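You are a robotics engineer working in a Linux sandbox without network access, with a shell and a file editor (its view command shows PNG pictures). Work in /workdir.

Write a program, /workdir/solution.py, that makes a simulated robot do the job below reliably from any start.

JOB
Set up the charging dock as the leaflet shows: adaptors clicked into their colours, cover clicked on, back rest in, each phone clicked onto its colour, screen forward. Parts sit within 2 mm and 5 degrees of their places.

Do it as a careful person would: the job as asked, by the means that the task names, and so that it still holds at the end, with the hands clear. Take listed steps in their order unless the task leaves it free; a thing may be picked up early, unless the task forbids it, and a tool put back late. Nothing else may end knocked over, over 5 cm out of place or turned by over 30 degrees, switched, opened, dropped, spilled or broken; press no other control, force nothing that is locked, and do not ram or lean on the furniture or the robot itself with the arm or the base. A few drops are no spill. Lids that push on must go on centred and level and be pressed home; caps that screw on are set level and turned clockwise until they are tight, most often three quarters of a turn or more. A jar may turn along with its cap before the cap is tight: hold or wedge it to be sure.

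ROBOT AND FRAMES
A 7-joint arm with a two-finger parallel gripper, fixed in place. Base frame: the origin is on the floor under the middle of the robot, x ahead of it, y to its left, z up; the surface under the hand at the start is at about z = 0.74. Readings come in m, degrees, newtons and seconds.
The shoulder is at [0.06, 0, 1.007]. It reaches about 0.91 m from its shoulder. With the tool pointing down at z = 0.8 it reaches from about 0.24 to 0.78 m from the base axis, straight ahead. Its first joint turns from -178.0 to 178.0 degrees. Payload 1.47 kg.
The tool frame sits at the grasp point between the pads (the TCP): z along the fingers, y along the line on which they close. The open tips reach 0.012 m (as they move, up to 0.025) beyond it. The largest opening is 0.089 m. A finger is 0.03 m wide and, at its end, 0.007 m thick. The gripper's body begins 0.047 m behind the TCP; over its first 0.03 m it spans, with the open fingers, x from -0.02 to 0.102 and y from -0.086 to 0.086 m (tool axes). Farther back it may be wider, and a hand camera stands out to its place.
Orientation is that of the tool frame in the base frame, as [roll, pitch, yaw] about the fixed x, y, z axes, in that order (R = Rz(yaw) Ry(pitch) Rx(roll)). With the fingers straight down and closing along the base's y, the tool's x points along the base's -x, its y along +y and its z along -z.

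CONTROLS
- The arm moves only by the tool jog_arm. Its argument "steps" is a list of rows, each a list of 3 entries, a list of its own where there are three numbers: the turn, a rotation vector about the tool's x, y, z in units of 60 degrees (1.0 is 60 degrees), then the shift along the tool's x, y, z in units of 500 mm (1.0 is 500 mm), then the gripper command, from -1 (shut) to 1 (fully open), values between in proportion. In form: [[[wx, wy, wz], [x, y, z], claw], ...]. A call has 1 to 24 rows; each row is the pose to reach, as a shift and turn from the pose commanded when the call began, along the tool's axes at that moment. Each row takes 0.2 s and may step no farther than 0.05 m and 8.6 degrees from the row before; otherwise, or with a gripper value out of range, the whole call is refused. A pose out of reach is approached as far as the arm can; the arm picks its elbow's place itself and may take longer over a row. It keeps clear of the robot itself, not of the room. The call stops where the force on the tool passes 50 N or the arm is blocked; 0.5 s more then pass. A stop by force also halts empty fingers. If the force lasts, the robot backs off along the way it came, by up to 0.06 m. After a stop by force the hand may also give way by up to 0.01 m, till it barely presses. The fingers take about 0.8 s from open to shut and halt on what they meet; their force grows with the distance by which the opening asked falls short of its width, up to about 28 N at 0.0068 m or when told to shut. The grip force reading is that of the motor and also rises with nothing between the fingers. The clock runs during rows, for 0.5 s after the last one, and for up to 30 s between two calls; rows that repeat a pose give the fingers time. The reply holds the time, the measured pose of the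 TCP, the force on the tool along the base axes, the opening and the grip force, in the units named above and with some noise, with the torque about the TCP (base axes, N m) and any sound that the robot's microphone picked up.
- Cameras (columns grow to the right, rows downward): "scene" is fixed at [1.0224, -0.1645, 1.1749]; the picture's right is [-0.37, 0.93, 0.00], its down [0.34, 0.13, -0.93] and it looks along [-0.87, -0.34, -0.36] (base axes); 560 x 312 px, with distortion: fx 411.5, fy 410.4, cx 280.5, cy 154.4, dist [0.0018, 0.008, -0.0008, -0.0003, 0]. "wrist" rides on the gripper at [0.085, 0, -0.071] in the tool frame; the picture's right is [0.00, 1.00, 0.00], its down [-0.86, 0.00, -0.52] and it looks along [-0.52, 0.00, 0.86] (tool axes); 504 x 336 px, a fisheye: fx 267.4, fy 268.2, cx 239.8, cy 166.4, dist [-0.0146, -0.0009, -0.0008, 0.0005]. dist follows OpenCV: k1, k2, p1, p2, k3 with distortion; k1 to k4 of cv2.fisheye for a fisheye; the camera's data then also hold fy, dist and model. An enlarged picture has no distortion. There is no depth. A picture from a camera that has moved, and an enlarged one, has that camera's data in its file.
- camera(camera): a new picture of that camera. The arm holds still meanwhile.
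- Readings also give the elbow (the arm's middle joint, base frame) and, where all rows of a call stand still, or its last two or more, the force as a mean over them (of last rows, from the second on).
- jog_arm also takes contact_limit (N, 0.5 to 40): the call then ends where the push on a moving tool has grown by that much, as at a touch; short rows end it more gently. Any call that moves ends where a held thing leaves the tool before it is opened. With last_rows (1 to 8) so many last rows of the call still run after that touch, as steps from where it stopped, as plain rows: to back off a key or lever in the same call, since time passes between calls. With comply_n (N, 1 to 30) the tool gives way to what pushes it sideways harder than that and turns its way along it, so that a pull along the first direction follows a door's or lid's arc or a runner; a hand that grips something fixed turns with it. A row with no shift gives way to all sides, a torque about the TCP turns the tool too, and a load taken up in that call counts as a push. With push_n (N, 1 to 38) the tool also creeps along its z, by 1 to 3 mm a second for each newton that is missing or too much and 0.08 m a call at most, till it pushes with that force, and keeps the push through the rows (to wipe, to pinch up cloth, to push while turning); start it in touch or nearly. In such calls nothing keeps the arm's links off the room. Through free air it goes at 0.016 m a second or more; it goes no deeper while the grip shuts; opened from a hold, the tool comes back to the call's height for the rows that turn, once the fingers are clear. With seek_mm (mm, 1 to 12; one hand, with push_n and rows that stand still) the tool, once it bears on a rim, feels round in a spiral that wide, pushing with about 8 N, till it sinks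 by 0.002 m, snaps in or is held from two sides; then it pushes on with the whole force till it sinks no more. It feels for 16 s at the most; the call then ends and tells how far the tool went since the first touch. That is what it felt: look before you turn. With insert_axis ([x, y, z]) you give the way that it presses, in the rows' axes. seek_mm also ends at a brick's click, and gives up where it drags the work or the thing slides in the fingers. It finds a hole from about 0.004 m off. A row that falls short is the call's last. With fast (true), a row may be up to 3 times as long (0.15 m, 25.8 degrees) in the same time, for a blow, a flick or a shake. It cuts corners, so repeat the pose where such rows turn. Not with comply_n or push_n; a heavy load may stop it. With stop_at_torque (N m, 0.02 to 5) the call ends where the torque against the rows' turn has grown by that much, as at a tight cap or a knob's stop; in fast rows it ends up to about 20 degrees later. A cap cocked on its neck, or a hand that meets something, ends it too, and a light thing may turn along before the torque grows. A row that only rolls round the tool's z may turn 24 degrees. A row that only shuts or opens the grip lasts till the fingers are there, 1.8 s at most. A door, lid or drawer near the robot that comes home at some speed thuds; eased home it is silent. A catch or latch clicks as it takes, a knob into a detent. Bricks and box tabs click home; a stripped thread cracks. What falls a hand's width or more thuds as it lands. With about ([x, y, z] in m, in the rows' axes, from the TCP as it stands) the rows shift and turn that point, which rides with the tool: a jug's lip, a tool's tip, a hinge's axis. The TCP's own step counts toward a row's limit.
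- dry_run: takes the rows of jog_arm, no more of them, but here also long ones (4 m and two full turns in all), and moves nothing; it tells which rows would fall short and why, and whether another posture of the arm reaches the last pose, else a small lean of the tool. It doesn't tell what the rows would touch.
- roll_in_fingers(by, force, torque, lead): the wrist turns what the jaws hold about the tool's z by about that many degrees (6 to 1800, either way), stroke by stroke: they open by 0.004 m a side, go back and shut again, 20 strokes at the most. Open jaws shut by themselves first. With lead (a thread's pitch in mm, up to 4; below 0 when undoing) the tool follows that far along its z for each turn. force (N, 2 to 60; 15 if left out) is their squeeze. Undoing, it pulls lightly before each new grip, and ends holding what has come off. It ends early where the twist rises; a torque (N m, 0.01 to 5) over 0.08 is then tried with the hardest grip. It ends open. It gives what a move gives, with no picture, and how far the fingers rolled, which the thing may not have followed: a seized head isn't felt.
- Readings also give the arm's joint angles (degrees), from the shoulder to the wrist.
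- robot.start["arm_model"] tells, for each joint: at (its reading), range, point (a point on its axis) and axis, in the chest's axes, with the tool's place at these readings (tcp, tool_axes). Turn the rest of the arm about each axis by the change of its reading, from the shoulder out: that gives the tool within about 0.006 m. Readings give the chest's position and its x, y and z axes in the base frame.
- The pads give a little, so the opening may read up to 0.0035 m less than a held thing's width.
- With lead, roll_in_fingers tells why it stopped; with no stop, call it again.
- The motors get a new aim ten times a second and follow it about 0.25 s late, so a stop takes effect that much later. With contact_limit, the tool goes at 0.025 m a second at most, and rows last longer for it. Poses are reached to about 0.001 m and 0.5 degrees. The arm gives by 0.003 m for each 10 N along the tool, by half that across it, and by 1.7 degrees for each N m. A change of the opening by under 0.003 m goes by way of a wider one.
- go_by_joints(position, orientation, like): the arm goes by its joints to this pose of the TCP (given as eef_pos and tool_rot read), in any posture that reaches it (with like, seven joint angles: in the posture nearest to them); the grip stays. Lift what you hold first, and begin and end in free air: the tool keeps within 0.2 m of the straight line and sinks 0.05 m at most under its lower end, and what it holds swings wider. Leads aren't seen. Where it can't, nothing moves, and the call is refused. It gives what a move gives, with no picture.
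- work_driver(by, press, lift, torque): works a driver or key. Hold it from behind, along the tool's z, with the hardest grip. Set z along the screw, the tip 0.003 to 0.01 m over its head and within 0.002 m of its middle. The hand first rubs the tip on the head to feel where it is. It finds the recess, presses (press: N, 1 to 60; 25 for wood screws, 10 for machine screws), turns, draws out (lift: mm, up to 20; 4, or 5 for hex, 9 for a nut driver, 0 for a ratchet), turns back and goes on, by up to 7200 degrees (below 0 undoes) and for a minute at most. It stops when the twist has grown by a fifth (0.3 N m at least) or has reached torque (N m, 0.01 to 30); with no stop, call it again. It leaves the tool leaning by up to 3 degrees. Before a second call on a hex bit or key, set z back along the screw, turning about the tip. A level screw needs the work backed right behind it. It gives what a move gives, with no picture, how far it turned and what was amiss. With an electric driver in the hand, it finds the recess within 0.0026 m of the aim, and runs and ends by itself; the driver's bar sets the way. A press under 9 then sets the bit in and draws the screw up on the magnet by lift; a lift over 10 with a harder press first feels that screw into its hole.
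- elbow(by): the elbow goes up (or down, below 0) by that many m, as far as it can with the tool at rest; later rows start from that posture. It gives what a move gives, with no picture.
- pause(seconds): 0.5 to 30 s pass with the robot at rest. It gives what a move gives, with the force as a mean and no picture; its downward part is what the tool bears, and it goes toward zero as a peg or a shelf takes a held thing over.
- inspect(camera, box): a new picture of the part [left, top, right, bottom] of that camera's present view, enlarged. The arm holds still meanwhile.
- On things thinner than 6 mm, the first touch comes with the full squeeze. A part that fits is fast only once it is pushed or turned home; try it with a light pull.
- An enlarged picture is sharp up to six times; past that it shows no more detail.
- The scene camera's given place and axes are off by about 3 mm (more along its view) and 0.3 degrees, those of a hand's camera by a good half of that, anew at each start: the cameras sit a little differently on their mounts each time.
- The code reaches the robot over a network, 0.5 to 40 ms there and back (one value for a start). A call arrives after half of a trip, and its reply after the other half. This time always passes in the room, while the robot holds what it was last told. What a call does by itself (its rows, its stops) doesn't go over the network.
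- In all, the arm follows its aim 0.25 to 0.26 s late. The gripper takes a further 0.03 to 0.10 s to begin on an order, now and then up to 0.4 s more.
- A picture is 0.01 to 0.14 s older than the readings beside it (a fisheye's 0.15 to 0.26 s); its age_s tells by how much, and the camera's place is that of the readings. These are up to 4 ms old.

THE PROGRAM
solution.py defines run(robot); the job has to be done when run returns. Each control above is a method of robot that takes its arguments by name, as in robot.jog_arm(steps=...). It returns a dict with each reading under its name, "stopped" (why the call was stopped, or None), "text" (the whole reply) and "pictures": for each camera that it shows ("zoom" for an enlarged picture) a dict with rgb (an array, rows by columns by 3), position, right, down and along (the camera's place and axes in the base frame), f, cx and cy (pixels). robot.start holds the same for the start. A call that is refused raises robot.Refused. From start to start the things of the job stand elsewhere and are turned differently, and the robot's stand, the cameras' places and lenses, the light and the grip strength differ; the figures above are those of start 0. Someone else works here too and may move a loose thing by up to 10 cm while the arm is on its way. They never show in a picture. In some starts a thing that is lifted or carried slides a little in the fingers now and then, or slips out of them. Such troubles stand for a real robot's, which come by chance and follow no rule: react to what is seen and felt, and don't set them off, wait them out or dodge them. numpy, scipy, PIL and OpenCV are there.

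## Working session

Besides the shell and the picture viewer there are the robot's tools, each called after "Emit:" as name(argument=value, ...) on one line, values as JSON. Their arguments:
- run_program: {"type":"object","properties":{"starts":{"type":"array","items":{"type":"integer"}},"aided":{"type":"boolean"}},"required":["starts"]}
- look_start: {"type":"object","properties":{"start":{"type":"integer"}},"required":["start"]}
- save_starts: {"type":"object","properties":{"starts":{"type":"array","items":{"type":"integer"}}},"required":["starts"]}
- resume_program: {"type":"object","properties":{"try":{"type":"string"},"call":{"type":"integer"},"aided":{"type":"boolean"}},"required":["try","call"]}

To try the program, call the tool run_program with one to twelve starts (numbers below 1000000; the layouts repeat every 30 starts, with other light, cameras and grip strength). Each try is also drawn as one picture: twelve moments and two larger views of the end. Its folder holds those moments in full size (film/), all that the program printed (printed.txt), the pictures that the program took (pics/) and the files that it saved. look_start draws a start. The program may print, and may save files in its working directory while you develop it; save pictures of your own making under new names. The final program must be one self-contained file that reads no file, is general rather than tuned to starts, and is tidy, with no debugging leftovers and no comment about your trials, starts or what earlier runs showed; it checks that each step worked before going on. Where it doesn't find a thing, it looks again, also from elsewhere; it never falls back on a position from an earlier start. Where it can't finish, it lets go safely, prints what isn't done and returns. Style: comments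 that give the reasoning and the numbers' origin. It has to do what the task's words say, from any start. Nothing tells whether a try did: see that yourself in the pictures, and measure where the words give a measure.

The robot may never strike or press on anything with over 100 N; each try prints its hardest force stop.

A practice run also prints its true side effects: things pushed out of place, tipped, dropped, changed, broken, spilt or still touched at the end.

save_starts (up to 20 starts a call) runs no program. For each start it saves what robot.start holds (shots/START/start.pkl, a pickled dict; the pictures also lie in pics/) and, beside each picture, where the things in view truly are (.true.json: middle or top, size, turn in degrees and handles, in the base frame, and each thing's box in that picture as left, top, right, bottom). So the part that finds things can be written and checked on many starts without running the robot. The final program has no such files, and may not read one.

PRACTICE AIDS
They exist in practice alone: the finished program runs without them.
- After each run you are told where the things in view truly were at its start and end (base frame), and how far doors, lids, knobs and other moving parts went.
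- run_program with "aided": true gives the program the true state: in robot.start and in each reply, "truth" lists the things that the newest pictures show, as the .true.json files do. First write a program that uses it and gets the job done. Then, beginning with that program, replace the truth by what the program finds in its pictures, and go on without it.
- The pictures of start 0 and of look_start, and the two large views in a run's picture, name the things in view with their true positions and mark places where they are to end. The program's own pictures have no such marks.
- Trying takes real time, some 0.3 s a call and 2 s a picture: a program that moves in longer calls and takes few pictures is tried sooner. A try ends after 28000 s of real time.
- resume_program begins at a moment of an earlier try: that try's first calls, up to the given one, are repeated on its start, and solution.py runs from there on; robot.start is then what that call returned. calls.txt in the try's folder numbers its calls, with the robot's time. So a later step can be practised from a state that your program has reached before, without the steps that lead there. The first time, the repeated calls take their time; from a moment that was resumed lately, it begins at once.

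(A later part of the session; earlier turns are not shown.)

```bash
cd /workdir; cat dev/p2.py
```

```text
# ---------------------------------------------------------------------------- the kit
# Sizes are those of the kit itself, measured in calibrated close-ups to about 0.1 mm.

TABLE_Z = 740.0                    # given; it only guides the first search
BOARD_THICKNESS = 8.0
BOARD = ((-317, -142, -40), (317, 124, -24))           # two of its corners, from the dock
DOCK_HALF = (125.0, 45.0)
DOCK_HEIGHT = 24.0
SOCKETS = {"red": -78.0, "green": 0.0, "blue": 78.0}
LABEL_Y = -33.3
DOCK_LABELS = [Mark((x, LABEL_Y, 0), (25, 7.25), 3.5, colour) for colour, x in SOCKETS.items()]
DOCK_PATCHES = [Mark((x, 0, 0), (14, 9.95), 3.5, colour) for colour, x in SOCKETS.items()]
LEAFLET = shift(0, 150, -DOCK_HEIGHT) @ turn(x=-30)    # it leans back no nearer than this plane
SLIDE = 12.0                       # how far a carried part may slide down in the fingers unnoticed

# The cover's yellow stripe, its slot and its three windows.
STRIPE_Y, STRIPE_HALF = -16.3, 112.7
WINDOWS = [Mark((x, 2.2, 7), (9.4, 4.45), 1.0, None, "+x -x -y", within=3) for x in (0, -78, 78)]
STRIPE = Mark((0, STRIPE_Y, 7), (STRIPE_HALF, 1.0), 0.5, "yellow")
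COVER_SHAPES = [STRIPE,
                Mark((0, 10.4, 7), (110.3, 2.3), 0.8, "dark", "+y", within=1.5),
                Mark((0, 10.4, 7), (110.3, 2.3), 0.8, "dark", "+x -x", within=3),
                *WINDOWS]


@dataclass(eq=False)
class Part:
    """One loose part of the kit. Heights on it count from the middle of its body."""

    kind: str
    colour: str
    half: tuple                    # half sizes of its body
    shapes: list                   # the edges by which it is measured
    seat: np.ndarray               # its pose on the dock
    entry: float                   # how deep it sinks into the seat
    push: float                    # about twice the push that takes it home
    stage: tuple                   # where it waits, from the seat, for the last look at the dock
    tips: float                    # the height of the finger tips on it
    lift: float                    # how far it must be free to rise, off its holder and its seat
    stored: float                  # its height over the dock's top while it is unused
    holder: tuple = None           # two corners of the rack or stand that it waits in
    sunk: float = 0.0              # how much of its body that holder hides
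    below: float = 0.0             # how far a plug stands out under its body
    above: float = 0.0             # and over it
    telltales: tuple = ()          # further edges, which tell which way round it lies
    grips: tuple = (0,)            # where along it the fingers may take it
    play: tuple = (5, 5, 0.3, 0.3, 0.3, 5)     # how uncertain its pose is; most stand level
    sag: float = SLIDE             # the room that is left under it on the way
    latches: bool = True
    attempts: int = 0              # how often it has set out for its seat
    fitted: bool = False
    grip: object = None            # the grip by which it was fitted
    pose: np.ndarray = None        # where it was last seen; None while it is missing
    last: np.ndarray = None        # the point where it went missing
    home: np.ndarray = None        # where it was first seen, in its holder

    def __post_init__(self):
        self.name, self.half = f"{self.colour} {self.kind}", np.array(self.half, float)

    def bounds(self, pose, sag=0.0):
        return box(pose, -self.half - [0, 0, self.below + sag], self.half + [0, 0, self.above])

    def corners(self, pose):
        at, half = self.bounds(pose)
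        return placed(at, half * list(itertools.product((-1, 1), repeat=3)))


def adaptor(colour):
    return Part("adaptor", colour, (9, 4, 7), [Solid((0, 0, 0), (9, 4, 7), 2, 2.0, 0.7, colour)],
                shift(SOCKETS[colour], 0, 7), entry=12, push=22, stage=(0, 0, 36), tips=-5, lift=55,
                stored=-3, holder=((-18, -32, -21), (18, 32, -7)), below=12, above=6,
                telltales=(Solid((0, 0, -13), (6, 2.2, 6), 2, 0.8, 0.5, None),))


def cover():
    # It waits behind its seat, where it does not hide the dock's labels. It may lie aslant on
    # the board's edge, and so near other things that its middle cannot be gripped.
    return Part("cover", "dark", (120, 20, 7), COVER_SHAPES, shift(0, -2.2, 7), entry=14, push=18,
                stage=(0, 26, 36), tips=-3.5, lift=65, stored=-19, play=(5, 5, 4, 3, 3, 3),
                grips=(0, *range(-90, 91, 15)),
                telltales=(Solid((0, 0, 0), (120, 20, 7), 2, 1.0, 0.6, "dark"),))


def back_rest():
    # It is taken off its middle, so that the camera sees one end of it in the hand. Once it has
    # toppled it offers no grip, so it is held as deep as its holder allows and carried low.
    return Part("back rest", "white", (110, 2, 36), [Solid((0, 0, 0), (110, 2, 36), 1, 0.3, 0.2, "white")],
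                shift(0, 8.2, 38), entry=12, push=10, stage=(0, 0, 30), tips=-17, lift=65, stored=12,
                holder=((-75, -12, -36), (75, 12, -20)), sunk=16, grips=(-32,), sag=0, latches=False)


def phone(colour):
    # It waits in front of its seat, as it ends less than 1 mm from the back rest.
    half = (29.6, 5.3, 61)
    sticker = Mark((0, 30.3, half[1]), (15.5, 6.8), 0.5, "white", face=turn(x=90))
    lens = Mark((16.8, -50, half[1]), (3.4, 3.4), 2.4, "dark", face=turn(x=-90))
    return Part("phone", colour, half, [Solid((0, 0, 0), half, 1, 6.5, 0.9, colour)],
                shift(SOCKETS[colour], 0, 75), entry=6, push=16, stage=(0, -12, 22), tips=19, lift=100,
                stored=40, holder=((-37, -12, -64), (37, 12, -42)), sunk=19, telltales=(sticker, lens))


# ---------------------------------------------------------------------------- first guesses

def dock_guess(view, z):
    """The dock's rough pose from its row of coloured labels on white, or None."""
    spots = {colour: [view.on_level(middle(b), z)[0] for b in blobs(view, colour, 0.35)]
             for colour in SOCKETS}
    painted = np.array([(x, LABEL_Y + y, 0) for x in (-20, -7, 7, 20) for y in (-4.5, 4.5)])
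    blank = np.array([(x, y, 0) for x in (-114, -39, 39, 114) for y in (-37, -30, 30)])
    best, best_score = None, 0.35
    for first, second in itertools.combinations(SOCKETS, 2):
        apart = SOCKETS[second] - SOCKETS[first]
        for p, q in itertools.product(spots[first], spots[second]):
            if abs(norm(q - p) / apart - 1) > 0.12:
                continue
            pose = (shift(*(p + q) / 2) @ turn(z=heading(q - p))
                    @ shift(-(SOCKETS[first] + SOCKETS[second]) / 2, -LABEL_Y))
            score = 0.0
            for colour, x in SOCKETS.items():
                inside, outside = placed(pose, painted + [x, 0, 0]), placed(pose, blank)
                paint = [np.clip(strength(view.sample(view.project(points)), colour), 0, 1)
                         * view.sees(points) for points in (inside, outside)]
                score += paint[0].mean() / 3 - paint[1].mean()
            if score > best_score:
                best, best_score = pose, score
    return best


def cover_guesses(view, z):
    """Rough poses of the cover from its yellow stripe, a thin bright line with the dark body
    on one side; the one with the most of the stripe in sight first."""
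    smooth = cv2.GaussianBlur(view.rgb, (0, 0), 0.6)
    yellow = smooth[..., 1] - smooth[..., 2]
    size = 2 * int(2.5 * view.focal[0] / (view.pose[2, 3] - z) + 1.5) + 1
    ridge = cv2.morphologyEx(yellow, cv2.MORPH_TOPHAT, np.ones((size, size), np.uint8))
    mask = (ridge > 0.13 * np.median(smooth[..., 1])) & (strength(smooth, "yellow") > 0.35)
    if not mask.any():
        return []
    labels = cv2.connectedComponents(mask.astype(np.uint8))[1][mask]
    points = view.on_level(np.argwhere(mask)[:, ::-1].astype(float), z)
    guesses = []
    for k in np.nonzero(np.bincount(labels) >= 20)[0]:
        # A finger may cut the stripe in two, so all that lies on a piece's line is joined to it.
        on_line = labels == k
        for _ in range(2):
            centre = points[on_line].mean(axis=0)
            along = np.linalg.svd(points[on_line] - centre, full_matrices=False)[2][0]
            line = shift(*centre) @ turn(z=heading(along))
            x, y, _ = placed(inv(line), points).T
            on_line = (labels == k) | (np.abs(y) < 2.5) & (np.abs(x) < 2 * STRIPE_HALF)
        x, y = x[on_line], y[on_line]
        if not 60 < np.ptp(x) < 260 or y.std() > 2.5 or any(
                norm(offset(pose, line)[1:3] - [STRIPE_Y, 7]) < 3 for _, pose in guesses):
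            continue
        behind = np.array([(t, y - STRIPE_Y, 0) for t in np.quantile(x, np.linspace(0.1, 0.9, 9))
                           for y in (-9, -5, 9.5, 11.5, 16)])
        light = [view.sample(view.project(placed(line, behind * [1, side, 1]))).max(axis=1).mean()
                 for side in (1, -1)]
        if min(light) > 0.9 * max(light):
            continue
        # Of a stripe that is not seen whole, either end may be a true one.
        middles = [x.min() + STRIPE_HALF, x.max() - STRIPE_HALF]
        for at in [np.mean(middles)] if np.ptp(x) > 2 * STRIPE_HALF - 16 else middles:
            guesses.append((np.ptp(x), line @ shift(at) @ turn(z=180 * np.argmin(light))
                            @ shift(0, -STRIPE_Y, -7)))
    return [pose for _, pose in sorted(guesses, key=lambda guess: -guess[0])]


def regions(view, colour, known=()):
    """The outlines of all that has a part's plain colour. White has no hue, so it is tried at
    three levels of brightness."""
    if colour != "white":
        return blobs(view, colour, 0.33, 15, known)
    dim, bright = np.percentile(strength(view.rgb, "white"), [40, 97])
    return [outline for share in (0.35, 0.55, 0.75)
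            for outline in blobs(view, "white", dim + share * (bright - dim), 100, known)]


def match(sightings, points, starts, free, tries):
    """Shifts and turns a body, given by its points, along the free axes until it fills the
    outlines of the sightings, which are pairs of a view and an outline. The best few starts are
    tried. Gives the mean miss, as a share of the body's size, and the pose."""
    angles = np.linspace(0, 2 * np.pi, 24, endpoint=False)
    directions = np.array([np.cos(angles), np.sin(angles)])
    size = norm(np.ptp(points, axis=0)) / 2

    def errors(pose):
        return np.concatenate([
            ((view.project(placed(pose, points)) @ directions).max(axis=0) - (outline @ directions).max(axis=0) - 0.3)
            / (size * view.per_mm(pose) + 6) for view, outline in sightings])

    results = [(np.inf, starts[0])]
    for start in sorted(starts, key=lambda pose: norm(errors(pose)))[:tries]:
        if np.abs(errors(start)).mean() < 0.3:
            result = least_squares(lambda x: errors(moved(start, x @ np.eye(6)[free])), np.zeros(len(free)),
                                   loss="soft_l1", f_scale=0.03, max_nfev=25)
            results.append((np.abs(result.fun).mean(), moved(start, result.x @ np.eye(6)[free])))
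    return min(results, key=lambda result: result[0])


def solid_guesses(view, part, z):
    """Rough poses of an upright, plain-coloured part with its middle at the height z, the
    likeliest first."""
    points = part.shapes[0].points.copy()
    points[:, 2] = np.maximum(points[:, 2], part.sunk - part.half[2])
    guesses = []
    for outline in regions(view, part.colour):
        centre = shift(*view.on_level(middle(outline), z)[0])
        starts = [centre @ turn(z=yaw) for yaw in range(0, 180, 12)]
        guesses.append(match([(view, outline)], points, starts, free=[0, 1, 5], tries=1))
    return [pose for error, pose in sorted(guesses, key=lambda guess: guess[0]) if error < 0.1]


def crossing(sightings, z):
    """The point nearest to the rays through the outlines' middles; with one ray, at the level z."""
    left, right = 0.001 * np.diag([0, 0, 1.0]), np.array([0, 0, 0.001 * z])
    for view, outline in sightings:
        eye = view.pose[:3, 3]
        ray = view.on_level(middle(outline), z)[0] - eye
        across = np.eye(3) - np.outer(ray, ray) / (ray @ ray)
        left, right = left + across, right + across @ eye
    return np.linalg.solve(left, right)


def attitude(part, sightings, centre, blockers):
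    """The pose of a part that lies anyhow, or None. Its outlines leave open which way round a
    plain body lies, and how the cover is turned about its stripe; the finer edges decide."""
    views = [view for view, _ in sightings]
    if part.kind == "cover":
        starts = [shift(*centre) @ turn(z=yaw) @ shift(*-STRIPE.centre) for yaw in range(0, 180, 10)]
        rough = match(sightings, STRIPE.points, starts, free=[0, 1, 2, 4, 5], tries=1)[1]
        ways = [shift(*STRIPE.centre) @ turn(z=end) @ turn(x=roll) @ shift(*-STRIPE.centre)
                for end in (0, 180) for roll in range(-90, 91, 15)]
    else:
        starts = [shift(*centre) @ turn(*by) for by in Rotation.random(400, 0).as_rotvec(degrees=True)]
        rough = match(sightings, part.shapes[0].points, starts, free=[0, 1, 2, 3, 4, 5], tries=8)[1]
        ways = [turn(*by) for by in 180 * np.eye(4, 3)]

    def support(pose):
        found = [find_edges(view, [*part.shapes, *part.telltales], pose, 1, blockers) for view in views]
        return sum(np.sum(np.abs(misses(view, pose, edges)) < 0.6 * view.per_mm(pose))
                   for view, edges in zip(views, found))

    pose, share = max((fit(views, part.shapes, rough @ way, [4, 4, 4, 8, 8, 8], (3, 1.5, 0.7), blockers)
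                       for way in ways), key=lambda result: support(result[0]))
    # A part that lies flat to within the error of all this does lie flat.
    up = pose[2, :3]
    if norm(up - np.round(up)) * norm(part.half) < 1.5 and np.abs(up).max() > 0.9:
        pose = pose @ turn(*np.degrees(np.cross(np.round(up), up)))
    return pose if share > 0.45 else None
```

```bash
cd /workdir; cat dev/p3.py
```

```text
# ---------------------------------------------------------------------------- the arm

DOWN = turn(x=180)

# From the arm's model: the links from the shoulder to the elbow and on to the wrist, the angle by
# which the forearm's axis dips under the second link, and the wrist's place from the TCP.
UPPER_LINK, LOWER_LINK, FOREARM_DIP = 297.7, 351.2, 12.75
WRIST_BEHIND, WRIST_ASIDE = 247.0, 76.0


def raised(pose, by):
    return shift(z=by) @ pose


def upward(tool):
    """The steepest way up that keeps the pads in their planes."""
    up = np.array([0, 0, 1]) - tool[2, 1] * tool[:3, 1]
    return up / norm(up)


def backed(tool, by):
    return shift(*by * upward(tool)) @ tool


class Arm:
    """The robot's controls, in mm and poses."""

    def __init__(self, robot):
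        self.robot, self.claw = robot, 1.0
        self.sound = None          # the last snap or pop that was heard
        self.latched = 0           # the snaps less the pops
        self.note(robot.start)
        self.shoulder = np.multiply(robot.start["chest position"], 1000) + [60, 0, 0]
        self.lens = robot.start["pictures"]["wrist"]
        self.mount = inv(self.tool) @ View(self.lens).given

    def call(self, control, **arguments):
        """Uses a control and listens: a latch snaps as it takes, and pops as it lets go."""
        try:
            reply = getattr(self.robot, control)(**arguments)
        except self.robot.Refused as refusal:
            raise Setback(f"the robot refused a move ({refusal})") from None
        for line in re.findall(r"^heard.*", reply["text"], re.MULTILINE):
            for sound in re.findall(r"snap|pop", line):
                self.sound, self.latched = sound, self.latched + (1 if sound == "snap" else -1)
        return reply

    def note(self, reply):
        self.reply, self.rested = reply, False
        self.tool = shift(*np.multiply(reply["eef_pos"], 1000))
        self.tool[:3, :3] = Rotation.from_euler("xyz", reply["tool_rot"], degrees=True).as_matrix()
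        self.opening = 1000 * reply["grip_width"]
        self.force = np.array(reply.get("mean force", reply["wrist_force"]))
        self.joints = np.array(reply["joint angles"])
        self.stopped = bool(reply["stopped"]) or "out of reach" in reply["text"]

    # Ways are laid out round the shoulder, as radius, bearing, height, roll and two tilts. The
    # roll is about the last joint's angle, so a straight way in it never crosses that joint's stop.

    def polar(self, tool, near=0.0):
        out = (tool[:3, 3] - self.shoulder)[:2]
        yaw = heading([tool[0, 0] - tool[1, 1], tool[1, 0] + tool[0, 1]])
        roll = near + wrapped(heading(out) - yaw - near)
        return np.r_[norm(out), heading(out), tool[2, 3], roll, offset(turn(z=yaw) @ DOWN, tool)[3:5]]

    def here(self):
        return self.polar(self.tool, self.joints[6])

    def tool_at(self, place):
        radius, bearing, z, roll, *tilts = place
        return (shift(*self.shoulder[:2], z) @ turn(z=bearing) @ shift(radius) @ turn(z=-roll)
                @ DOWN @ turn(*tilts))

    def way(self, start, end, step):
        """Tool poses from one polar place to another, at most step mm and 7.5 degrees apart."""
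        change = end - start
        length = norm([change[0], np.radians(change[1]) * max(start[0], end[0]), change[2]])
        angle = abs(change[1] - change[3]) + norm(change[4:])
        count = int(max(length / step, angle / min(step, 7.5))) + 1
        return np.array([self.tool_at(place) for place in np.linspace(start, end, count + 1)[1:]])

    def reaches(self, tools, spare=9):
        """Whether the arm gets to all these poses with its elbow upright. spare is the stretch
        to be left over, in mm; the room left at the other limits grows with it."""
        tools = np.asarray(tools)
        axis = tools[:, :3, 2]
        forearm = behind = tools[:, :3, 3] - WRIST_BEHIND * axis - self.shoulder
        # The wrist lies aside of the tool's axis toward the forearm, which depends on it in turn.
        for _ in range(5):
            aside = np.cross(axis, np.cross(forearm, axis))
            wrist = behind - WRIST_ASIDE * aside / norm(aside, axis=1, keepdims=True)
            stretch, out = norm(wrist, axis=1), norm(wrist[:, :2], axis=1, keepdims=True)
            fold = (LOWER_LINK ** 2 + stretch ** 2 - UPPER_LINK ** 2) / (2 * LOWER_LINK * stretch)
            slope = np.arcsin(wrist[:, 2] / stretch) - np.arccos(np.clip(fold, -1, 1)) - np.radians(FOREARM_DIP)
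            forearm = np.column_stack([np.cos(slope)[:, None] * wrist[:, :2] / out, np.sin(slope)])
        under = np.column_stack([np.sin(slope)[:, None] * wrist[:, :2] / out, -np.cos(slope)])
        roll = heading([np.sum(aside * tools[:, :3, k], axis=1) for k in (0, 1)])
        return bool(stretch.max() < UPPER_LINK + LOWER_LINK - spare
                    and stretch.min() > 180 + 10 * spare                   # clear of the robot's column
                    and np.abs(roll).max() < 175 - 2.5 * spare             # the last joint's stop
                    and np.sum(axis * under, axis=1).min() > spare / 40)   # the wrist stays bent down

    def jog(self, tools, **options):
        steps = np.round([offset(self.tool, tool) for tool in tools], 4)
        rows = [[(step[3:] / 60).tolist(), (step[:3] / 500).tolist(), self.claw] for step in steps]
        self.note(self.call("jog_arm", steps=rows, **options))

    def follow(self, tools, **options):
        """Goes along the poses; tells whether it came through without being stopped."""
        for first in range(0, len(tools), 24):
            self.jog(tools[first:first + 24], **options)
            if self.stopped:
                return False
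        return True

    def untwist(self):
        """The arm picks its elbow's place itself and may drift toward its joints' stops. It is
        set upright in steps of 30 degrees, during which the tool strays by a few mm only."""
        before = np.inf
        while 20 < abs(self.joints[2]) < before - 5:
            before = abs(self.joints[2])
            bearing = heading(placed(self.tool, (0, 0, -WRIST_BEHIND)) - self.shoulder)
            twist = np.array([wrapped(self.joints[0] - bearing), 0, self.joints[2], 0, 0, 0, 0])
            like = self.joints - twist * min(1, 30 / np.abs(twist).max())
            try:
                self.note(self.call("go_by_joints", position=self.reply["eef_pos"],
                                    orientation=self.reply["tool_rot"], like=like.tolist()))
            except Setback:
                return             # there is no room for it here; it is tried again further on

    def roll_to(self, roll):
        """Turns the hand where it is, with the fingers straight down."""
        self.follow(self.way(self.here(), np.r_[self.here()[:3], roll, 0, 0], 36))

    def glide(self, goal, step=15.0, **options):
        """A short move straight to the goal."""
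        here = self.here()
        return self.follow(self.way(here, self.polar(goal, here[3]), step), **options)

    def nudge(self, by):
        """A small shift along the base's axes; the two still rows give a mean force."""
        self.jog([shift(*by) @ self.tool] * 3)

    def creep(self, goal, start, point):
        """Brings a point that rides with the tool exactly to its goal, coming from start (a shift
        off the goal); tells whether nothing was in the way. The arm lands up to 1 mm off, at
        random. So the steps are short, and each corrects less than the one before, which
        averages those errors out."""
        start = np.array(start, float)
        for _ in range(4):
            if not self.glide(shift(*start) @ goal, 8, contact_limit=4):
                return False
            if norm(offset(self.tool, goal)[3:]) < 0.3:
                break
        for left, gain in ((1, 1), (0.75, 0.7), (0.5, 0.4), (0.25, 0.3), (0, 0.5), (0, 0.5), (0, 0.5)):
            error = placed(goal, point) + left * start - placed(self.tool, point)
            if left == 0 and norm(error[:2]) < 0.6:
                break
            self.jog([shift(*gain * error - min(left, 0.25) * start) @ self.tool], contact_limit=4)
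            if self.stopped:
                return False
        return True

    def open_to(self, opening):
        self.claw = 2 * opening / FULL_OPENING - 1
        self.jog([self.tool])

    def rest(self):
        """The hand camera's pictures are up to 0.26 s old, and the arm lags as much again."""
        if not self.rested:
            self.note(self.call("pause", seconds=0.6))
            self.rested = True

    def look(self, points=None):
        """A picture by the hand camera: the whole of it, or enlarged (up to six times, 84
        pixels) on these points."""
        self.rest()
        if points is None:
            picture = self.call("camera", camera="wrist")["pictures"]["wrist"]
        else:
            lens = View(self.lens, self.tool, self.mount)
            pixels = np.clip(lens.project(points), 0, lens.size)
            side = np.clip(1.15 * np.ptp(pixels, axis=0).max() + 16, 84, lens.size.min())
            corner = np.clip(middle(pixels) - side / 2, 0, lens.size - side)
            frame = [int(edge) for edge in (*corner, *(corner + side))]
            picture = self.call("inspect", camera="wrist", box=frame)["pictures"]["zoom"]
        return View(picture, self.tool, self.mount, self.opening)
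```

```bash
cd /workdir; sed -n 1,380p dev/p4.py
```

```text
# ---------------------------------------------------------------------------- the workplace

MARGIN = 11.0                      # room left on fast ways: rough places, cut corners, the arm's lag
GUARD = 4.0                        # well over the force's noise, and under half of what drags the board


class Bench:
    """What is known of the workplace, and the ways of finding it out and moving about in it."""

    def __init__(self, arm):
        self.arm = arm
        self.adaptors = [adaptor(colour) for colour in SOCKETS]
        self.cover, self.back_rest = cover(), back_rest()
        # The camera mostly rides on the red side, so that side stays free for longest.
        self.phones = [phone(colour) for colour in reversed(SOCKETS)]
        self.parts = [*self.adaptors, self.cover, self.back_rest, *self.phones]
        self.calibrated = False
        self.dock = None
        self.board = None          # the dock's frame as it first stood; the holders stay there
        self.held = None           # the part in the hand
        self.hold = None           # its pose in the tool's frame
        self.grip = None           # how it was taken
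        self.sag = 0.0             # the room that is left under it for sliding

    def where(self, part):
        if part is self.held:
            return self.arm.tool @ self.hold
        return self.dock @ part.seat if part.fitted else part.pose

    def bodies(self, *without):
        return [part.bounds(self.where(part)) for part in self.parts
                if part not in without and self.where(part) is not None]

    def dock_box(self):
        return box(self.dock, (-DOCK_HALF[0], -DOCK_HALF[1], -DOCK_HEIGHT), (*DOCK_HALF, 0))

    def obstacles(self, without=None):
        # A missing part may stand anywhere, so the table counts as that much higher.
        table = max([-DOCK_HEIGHT - BOARD_THICKNESS] + [
            part.stored + part.half[2] + part.above for part in self.parts if self.where(part) is None])
        return [box(self.board, (-2000, -2000, -500), (2000, 2000, table)),
                box(self.board, *BOARD),
                box(self.board @ LEAFLET, (-220, 0, 0), (220, 150, 330)),
                self.dock_box(),
                *(box(part.home, *part.holder) for part in self.parts
                  if part.home is not None and part.holder),
                *self.bodies(without, self.held)]

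    def clear(self, tools, margin=MARGIN, opening=None, without=None, sag=True):
        """Whether the hand, with what it holds, stays that far from the room at these poses."""
        moving = hand_boxes(self.arm.opening if opening is None else opening)
        if self.held:
            moving.append(self.held.bounds(self.hold, self.sag * sag))
        poses = np.concatenate([np.asarray(tools) @ at for at, _ in moving])
        halves = np.repeat([half for _, half in moving], len(tools), axis=0)
        return all(gaps(poses, halves, thing).min() > margin for thing in self.obstacles(without))

    def clear_above(self, place):
        """The lowest polar place straight above this one that is well clear of the room."""
        places = [place + [0, 0, rise, 0, 0, 0] for rise in range(0, 250, 5)]
        return next((p for p in places if self.clear([self.arm.tool_at(p)], MARGIN + 1)), places[-1])

    def route(self, goal):
        """The legs of the lowest free way to the goal, or None: straight up, across, straight
        down. Where the arm is too short for that, the way across is drawn in toward it."""
        arm = self.arm
        start, end = arm.here(), arm.polar(goal)
        if not arm.reaches([goal], 7):
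            return None
        out, over = self.clear_above(start), self.clear_above(end)
        if not self.clear(arm.way(over, end, 10), 2, sag=False):
            return None
        detours = itertools.product(range(0, 320, 20), (0, 50, 100, 160))
        for rise, inward in sorted(detours, key=lambda detour: detour[0] + detour[1] / 3):
            level = min(out[2], over[2]) + rise
            high = [np.r_[p[0] - inward, p[1], max(p[2], level), p[3:]] for p in (out, over)]
            stops = [out, *high, over]
            across = np.vstack([arm.way(a, b, 10) for a, b in zip(stops, stops[1:])])
            if arm.reaches(across, 5) and self.clear(across):
                stops = [start, *high, end] if inward == 0 else [start, *stops, end]
                step = 12 if self.held else 36
                return [arm.way(a, b, step) for a, b in zip(stops, stops[1:]) if norm(b - a) > 0.5]
        return None

    def travel(self, *goals):
        """Goes to the first of the goals to which there is a free way. A part may slide in the
        fingers at any time, so it is carried under a force guard, and higher once it has touched."""
        legs = next((legs for legs in map(self.route, goals) if legs is not None), None)
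        if legs is None:
            raise Setback("there is no free way")
        for piece in (piece for leg in legs for piece in np.array_split(leg, len(leg) // 16 + 1)):
            if not self.arm.follow(piece, **({"contact_limit": GUARD} if self.held else {})):
                self.sag = min(self.sag + SLIDE, 3 * SLIDE)
                raise Setback("the arm was stopped on its way")
            if self.clear([self.arm.tool]):
                self.arm.untwist()

    def aim(self, target, distance, yaw, lean):
        """Points the hand camera at the target, with the hand turned by yaw from the dock; a
        lean of 31 degrees makes it look straight down. Where that is too far or too near, the
        hand swings about the target, toward the shoulder or away from it."""
        tool = turn(z=heading(self.dock[:, 0]) + yaw) @ DOWN @ turn(y=lean)
        tool = shift(*(target - placed(tool @ self.arm.mount, (0, 0, distance)))) @ tool
        pivot = shift(*target) @ turn(z=heading(target - self.arm.shoulder))
        self.travel(*(raised(pivot @ turn(y=-swing) @ inv(pivot) @ tool, rise)
                      for swing in sorted(range(-30, 46, 5), key=abs) for rise in (0, 25, 50)))

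    # ------------------------------------------------------------------------ the dock

    def dock_marks(self):
        """The labels, and the patches that nothing covers yet."""
        return DOCK_LABELS + [patch for patch, part in zip(DOCK_PATCHES, self.adaptors)
                              if not part.fitted]

    def look_at_dock(self):
        return self.arm.look(placed(self.dock, np.vstack([m.points for m in self.dock_marks()])))

    def measure_dock(self, reaches=(3, 1.5, 0.7)):
        """Renews the dock's place from a picture; tells whether it was seen there."""
        height = 0.2 if self.calibrated else 5
        pose, share = fit([self.look_at_dock()], self.dock_marks(), self.dock,
                          [4, 4, height, 0.05, 0.05, 2], reaches, self.bodies())
        if share > 0.55:
            self.dock = shift(*pose[:2, 3], self.dock[2, 3]) @ turn(z=heading(pose[:, 0]))
        return share > 0.55

    def spot_dock(self):
        """The dock's rough pose. Nothing is known of the room yet, so the hand only turns where it is."""
        arm, z = self.arm, TABLE_Z + BOARD_THICKNESS + DOCK_HEIGHT
        guess = dock_guess(View(arm.call("camera", camera="scene")["pictures"]["scene"]), z)
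        for roll in (np.clip(arm.here()[3], -120, 120), 110, 55, 0, -55, -110):
            arm.roll_to(roll)
            arm.untwist()
            guess = dock_guess(arm.look(), z) if guess is None else guess
            if guess is not None:
                self.dock = self.board = guess
                return
        raise Setback("the dock is not to be seen")

    def find_dock(self):
        """Looks for the dock from above, around where it was last seen."""
        around = self.dock
        for x, y in ((0, -30), (-80, -100), (80, -100)):
            self.aim(placed(around, (x, y, 0)), 330, 180, 20)
            guess = dock_guess(self.arm.look(), around[2, 3])
            if guess is not None:
                self.dock = guess
                if self.measure_dock((8, 5, 3, 1.5, 0.7)):
                    return
                self.dock = around
        raise Setback("the dock is not to be seen")

    def calibrate(self):
        """The camera sits some 2 mm off its given place. Three views of the dock's marks with
        the hand turned and leant differently tell that error apart from the dock's own place."""
        self.spot_dock()
        self.find_dock()
        arm, marks, views = self.arm, self.dock_marks(), []
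        for yaw, lean in ((180, 31), (90, 0), (0, 10)):
            self.aim(placed(self.dock, (0, -15, 0)), 255, yaw, lean)
            views.append(self.look_at_dock())

        def errors(by):
            for view in views:
                view.mount = moved(arm.mount, by[:6])
            return np.concatenate([misses(view, moved(self.dock, by[6:]), found)
                                   for view, found in zip(views, edges)])

        x = np.zeros(12)
        for reach in (6, 4, 2, 1, 0.6):
            edges = [find_edges(view, marks, moved(self.dock, x[6:]), reach) for view in views]
            x = robust_solve(errors, x, [3, 3, 3, 0.3, 0.3, 0.3, 9, 9, 9, 0.02, 0.02, 3], reach, 1.3)
            on_edge = np.mean(np.abs(errors(x)) < 1)
        if on_edge < 0.75:
            raise Setback("the views of the dock disagree")
        arm.mount = moved(arm.mount, x[:6])
        self.dock = self.board = moved(self.dock, x[6:])
        self.calibrated = True

    # ------------------------------------------------------------------------ the loose parts

    def guesses(self, view, part):
        """Rough poses that the picture suggests for a part, off the dock and the leaflet."""
        z = self.board[2, 3] + part.stored
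        if part is self.cover:
            poses = cover_guesses(view, z + part.half[2])
        else:
            # These parts look alike both ways round, but for a phone's screen (see find_screens).
            poses = [pose @ turn(z=180 * (pose[:, 0] @ self.board[:, 0] < 0))
                     for pose in solid_guesses(view, part, z)]
        return [pose for pose in poses
                if np.any(np.abs(offset(self.dock, pose)[:2]) > DOCK_HALF)
                and offset(self.board, pose)[1] < LEAFLET[1, 3]
                and norm(offset(self.board, pose)[:2]) < 520]

    def lose(self, part):
        part.last, part.pose = self.where(part)[:3, 3], None
        self.held = None if part is self.held else self.held

    def measure(self, part, guess, reaches):
        """A part's pose by an enlarged picture, or None if it does not stand near the guess."""
        view = self.arm.look(part.corners(guess))
        blockers = self.bodies(part) + ([box(guess, *part.holder)] if part.sunk else [])
        pose, share = fit([view], part.shapes, guess, part.play, reaches, blockers)
        return pose if share > 0.45 else None

    def survey(self, wanted):
        """Looks down on the room round the dock, and from further places while a part is missing."""
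        wanted = [part for part in wanted if part.pose is None]
        for x, y, yaw in ((-130, -55, 90), (150, -55, 90), (0, -200, 180), (-260, 20, 180),
                          (240, -130, 180), (-220, -180, 180), (0, 50, 180)):
            missing = [part for part in wanted if part.pose is None]
            if not missing:
                break
            self.aim(placed(self.board, (x, y, 0)), 330, yaw, 25)
            self.arm.open_to(FULL_OPENING)
            view = self.arm.look()
            for part in missing:
                for guess in self.guesses(view, part)[:3]:
                    if part.pose is None:
                        part.pose = self.measure(part, guess, (8, 4, 2, 1))
                part.home = part.pose if part.home is None else part.home
        self.find_screens([part for part in wanted if part in self.phones and part.pose is not None])

    def find_screens(self, phones):
        """Looks at the phones from the front: a screen is dark, a back has the case's colour."""
        if phones:
            centre = np.mean([part.pose[:3, 3] for part in phones], axis=0)
            self.aim(centre - 170 * self.board[:3, 1], 280, 180, 31)
            view = self.arm.look()
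        for part in phones:
            face = [(x, -part.half[1], z) for x in (-16, 0, 16) for z in (0, 12, 24, 36)]
            colours = view.sample(view.project(placed(part.pose, face)))
            if np.median(strength(colours, part.colour)) > 0.6:
                part.pose = part.pose @ turn(z=180)

    def sight(self, view, part, near):
        """The outline of a part that lies anyhow within 200 mm of a point, or None. For the
        cover it is that of its stripe."""
        if part is self.cover:
            guesses = sorted(cover_guesses(view, near[2]), key=lambda pose: norm(pose[:3, 3] - near))
            outlines = [view.project(placed(pose, STRIPE.points)) for pose in guesses[:1]]
        else:
            known = [placed(self.dock, mark.points) for mark in DOCK_LABELS + DOCK_PATCHES
                     if mark.look == part.colour]
            known += [other.corners(self.where(other)) for other in self.parts
                      if other.colour == part.colour and self.where(other) is not None]
            outlines = regions(view, part.colour, known)
        best, best_span = None, 0.6 * np.median(part.half)
        for outline in outlines:
            points = view.on_level(outline, near[2])
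            span = norm(np.ptp(points, axis=0)) / 2
            if (best_span < span < 2 * norm(part.half) and norm(middle(points) - near) < 200
                    and placed(inv(self.board), middle(points))[1] < LEAFLET[1, 3]):
                best, best_span = outline, span
        return best

    def locate(self, part):
        """Finds a part that has fallen or been moved, in whatever way it now lies, by enlarged
        pictures from above and from three sides."""
        arm, sightings = self.arm, []
        centre = np.r_[part.last[:2], self.board[2, 3] - DOCK_HEIGHT / 2]
        around = norm(part.half) + part.below + 4
        for roll, lean in ((-90, 31), (-140, -10), (0, 0), (150, -20)):
            yaw = heading(centre - arm.shoulder) - heading(self.dock[:, 0]) - roll
            self.aim(centre, max(250, 2.6 * around), yaw, lean)
            arm.open_to(FULL_OPENING)
            view = arm.look()
            outline = self.sight(view, part, centre)
            spot = centre if outline is None else view.on_level(middle(outline), centre[2])
            view = arm.look(spot + around * np.r_[np.eye(3), -np.eye(3)])
            outline = self.sight(view, part, centre)
            if outline is not None:
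                sightings.append((view, outline))
                centre = crossing(sightings, centre[2])
        # The outlines are truer now that the height is known. A false one may be among them.
        sightings = [(view, self.sight(view, part, centre)) for view, _ in sightings]
        sightings = [sighting for sighting in sightings if sighting[1] is not None]
        for count in range(len(sightings), 1, -1):
            for some in itertools.combinations(sightings, count):
                part.pose = attitude(part, some, crossing(some, centre[2]), [self.dock_box(), *self.bodies(part)])
                if part.pose is not None:
                    return


# ---------------------------------------------------------------------------- the job

TRIES = 15
LIGHT_PUSH = 7.0                   # clearly a touch, yet too little to drag the loose dock
PAD = np.array([(x, 0, -z) for x in np.arange(-14.25, 15, 1.5) for z in np.arange(0.75, 24, 1.5)])


@dataclass
class Grip:
    tool: np.ndarray               # the tool's pose in the part's frame
    width: float                   # how thick the part is between the pads
    opening: float                 # how wide the fingers come and go
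    hover: float                   # how far they back off to be clear of it
    goal: np.ndarray = None        # where it is to be set down, if not in its seat


class Job(Bench):

    def feasible(self, part, grip, tools):
        """Whether the hand, open or shut, has room and reach at these poses."""
        return self.arm.reaches(tools) and all(
            self.clear(tools, 0.8, opening, part) for opening in (grip.width, grip.opening))

    def plan_grip(self, part, pose):
        """The plainest grip from above that suits both the pose and the part's seat, or None.
        Far places need the wrist leant toward the robot."""
        width, hover = 2 * part.half[1], part.half[2] + part.above - part.tips + 18
        choices = itertools.product((0, 180), (0, 10, 20, 25, 30, 35), part.grips)
        for flip, lean, along in sorted(choices, key=lambda c: c[0] / 20 + c[1] + abs(c[2]) / 2):
            # A leant finger is moved over so that its low corner still lies on the part.
            tips = part.tips + FINGER_HALF_WIDTH * np.sin(np.radians(lean))
            grip = Grip(turn(z=flip) @ shift(along - lean / 5, 0, tips) @ turn(z=180) @ DOWN
                        @ turn(y=lean) @ shift(z=-tip_reach(width)), width, width + 16, hover)
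            tools = [raised(end @ grip.tool, rise) for end in (pose, self.dock @ part.seat)
                     for rise in np.linspace(0, part.lift, 4)]
            if tilt(pose) < 30 and self.feasible(part, grip, tools):
                return grip
        return None

    def usable(self, part, grip, pose):
        """Whether a part at this pose can be taken or let go by the grip."""
        tool = pose @ grip.tool
        return (tilt(tool) > 115 and self.feasible(part, grip, [backed(tool, by) for by in (0, 15, 35)])
                and self.clear([raised(backed(tool, 35), by) for by in range(0, 120, 15)], 2.5, grip.opening, part))

    def any_grips(self, part, pose, righting=False):
        """The usable grips of a part that lies anyhow, the firmest first; with righting, only
        those that can also hold it upright. The table allows leans from -38 (the camera is then
        low) to 60."""
        centre, half = part.bounds(np.eye(4))
        grips = []
        for axis, side in itertools.product(range(3), (1, -1)):
            closing, width = side * np.eye(3)[axis], 2 * half[axis]
            down = pose[2, axis] * np.eye(3)[axis] - pose[2, :3]
            if norm(down) < 0.68 or width > FULL_OPENING - 16:
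                continue
            # End to end, an adaptor is held by its plug and its tongue, which are thinner.
            frame, face = (centre.copy(), part.half * 0.6) if axis == 2 else (np.eye(4), part.half)
            frame[:3, :3] = np.column_stack([np.cross(closing, down) / norm(down), closing, down / norm(down)])
            for along, lean, aside, depth in itertools.product(
                    (0, 0.4, -0.4), (0, 15, -15, 30, -30, 52, 60), (0, 7, -7, 12.5, -12.5), (8, 5, 3, 1.5, -2.5)):
                tips = shift(*along * face * frame[:3, 0]) @ frame @ turn(y=lean) @ shift(aside, 0, depth)
                bearing = np.all(np.abs(placed(tips, PAD) - frame[:3, 3]) < face, axis=1).mean()
                for room in (16, 7) if bearing > 0.03 and (tilt(tips) > 115 or not righting) else ():
                    grips.append((min(bearing, 0.3) * room * (1 - abs(along)) - abs(lean) / 1e3,
                                  Grip(tips @ shift(z=-tip_reach(width)), width, width + room, 35)))
        return [grip for _, grip in sorted(grips, key=lambda rated: -rated[0]) if self.usable(part, grip, pose)]

    def spots(self, part, stances):
        """Poses in these stances, as seen from the shoulder, where the board or the table before
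        it has room for the part and the fingers; the nearest first."""
        poses, (_, board, *others) = [], self.obstacles(part)
        for x, y in itertools.product(range(-220, 221, 55), (-250, -190, -120, -85, -20, 45)):
            beside = y < BOARD[0][1]
            point = placed(self.board, (x, y, -DOCK_HEIGHT - BOARD_THICKNESS * beside))
            for stance in stances:
                pose = shift(*point) @ turn(z=heading(point - self.arm.shoulder)) @ stance
                pose = raised(pose, point[2] - part.corners(pose)[:, 2].min())
                at, half = part.bounds(pose)
                if all(gaps(at[None], half[None], other)[0] > 22 for other in others + [board] * beside):
                    poses.append(pose)
        return sorted(poses, key=lambda pose: norm((pose - part.pose)[:2, 3]))

    def plan_move(self, part, grips, goals):
        return next((replace(grip, goal=goal) for grip in grips for goal in goals
                     if self.usable(part, grip, goal)), None)

    def plan_detour(self, part):
        """A grip that takes an awkwardly lying part to a free spot: upright if the hand can turn
        it that far, else laid so that the next grip can. The hand leans furthest across the
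        arm's plane and well away from the shoulder. The cover is let go on one edge instead, and
        settles by itself."""
        quarters = [turn(z=yaw) for yaw in (0, 180, 90, -90)]
```

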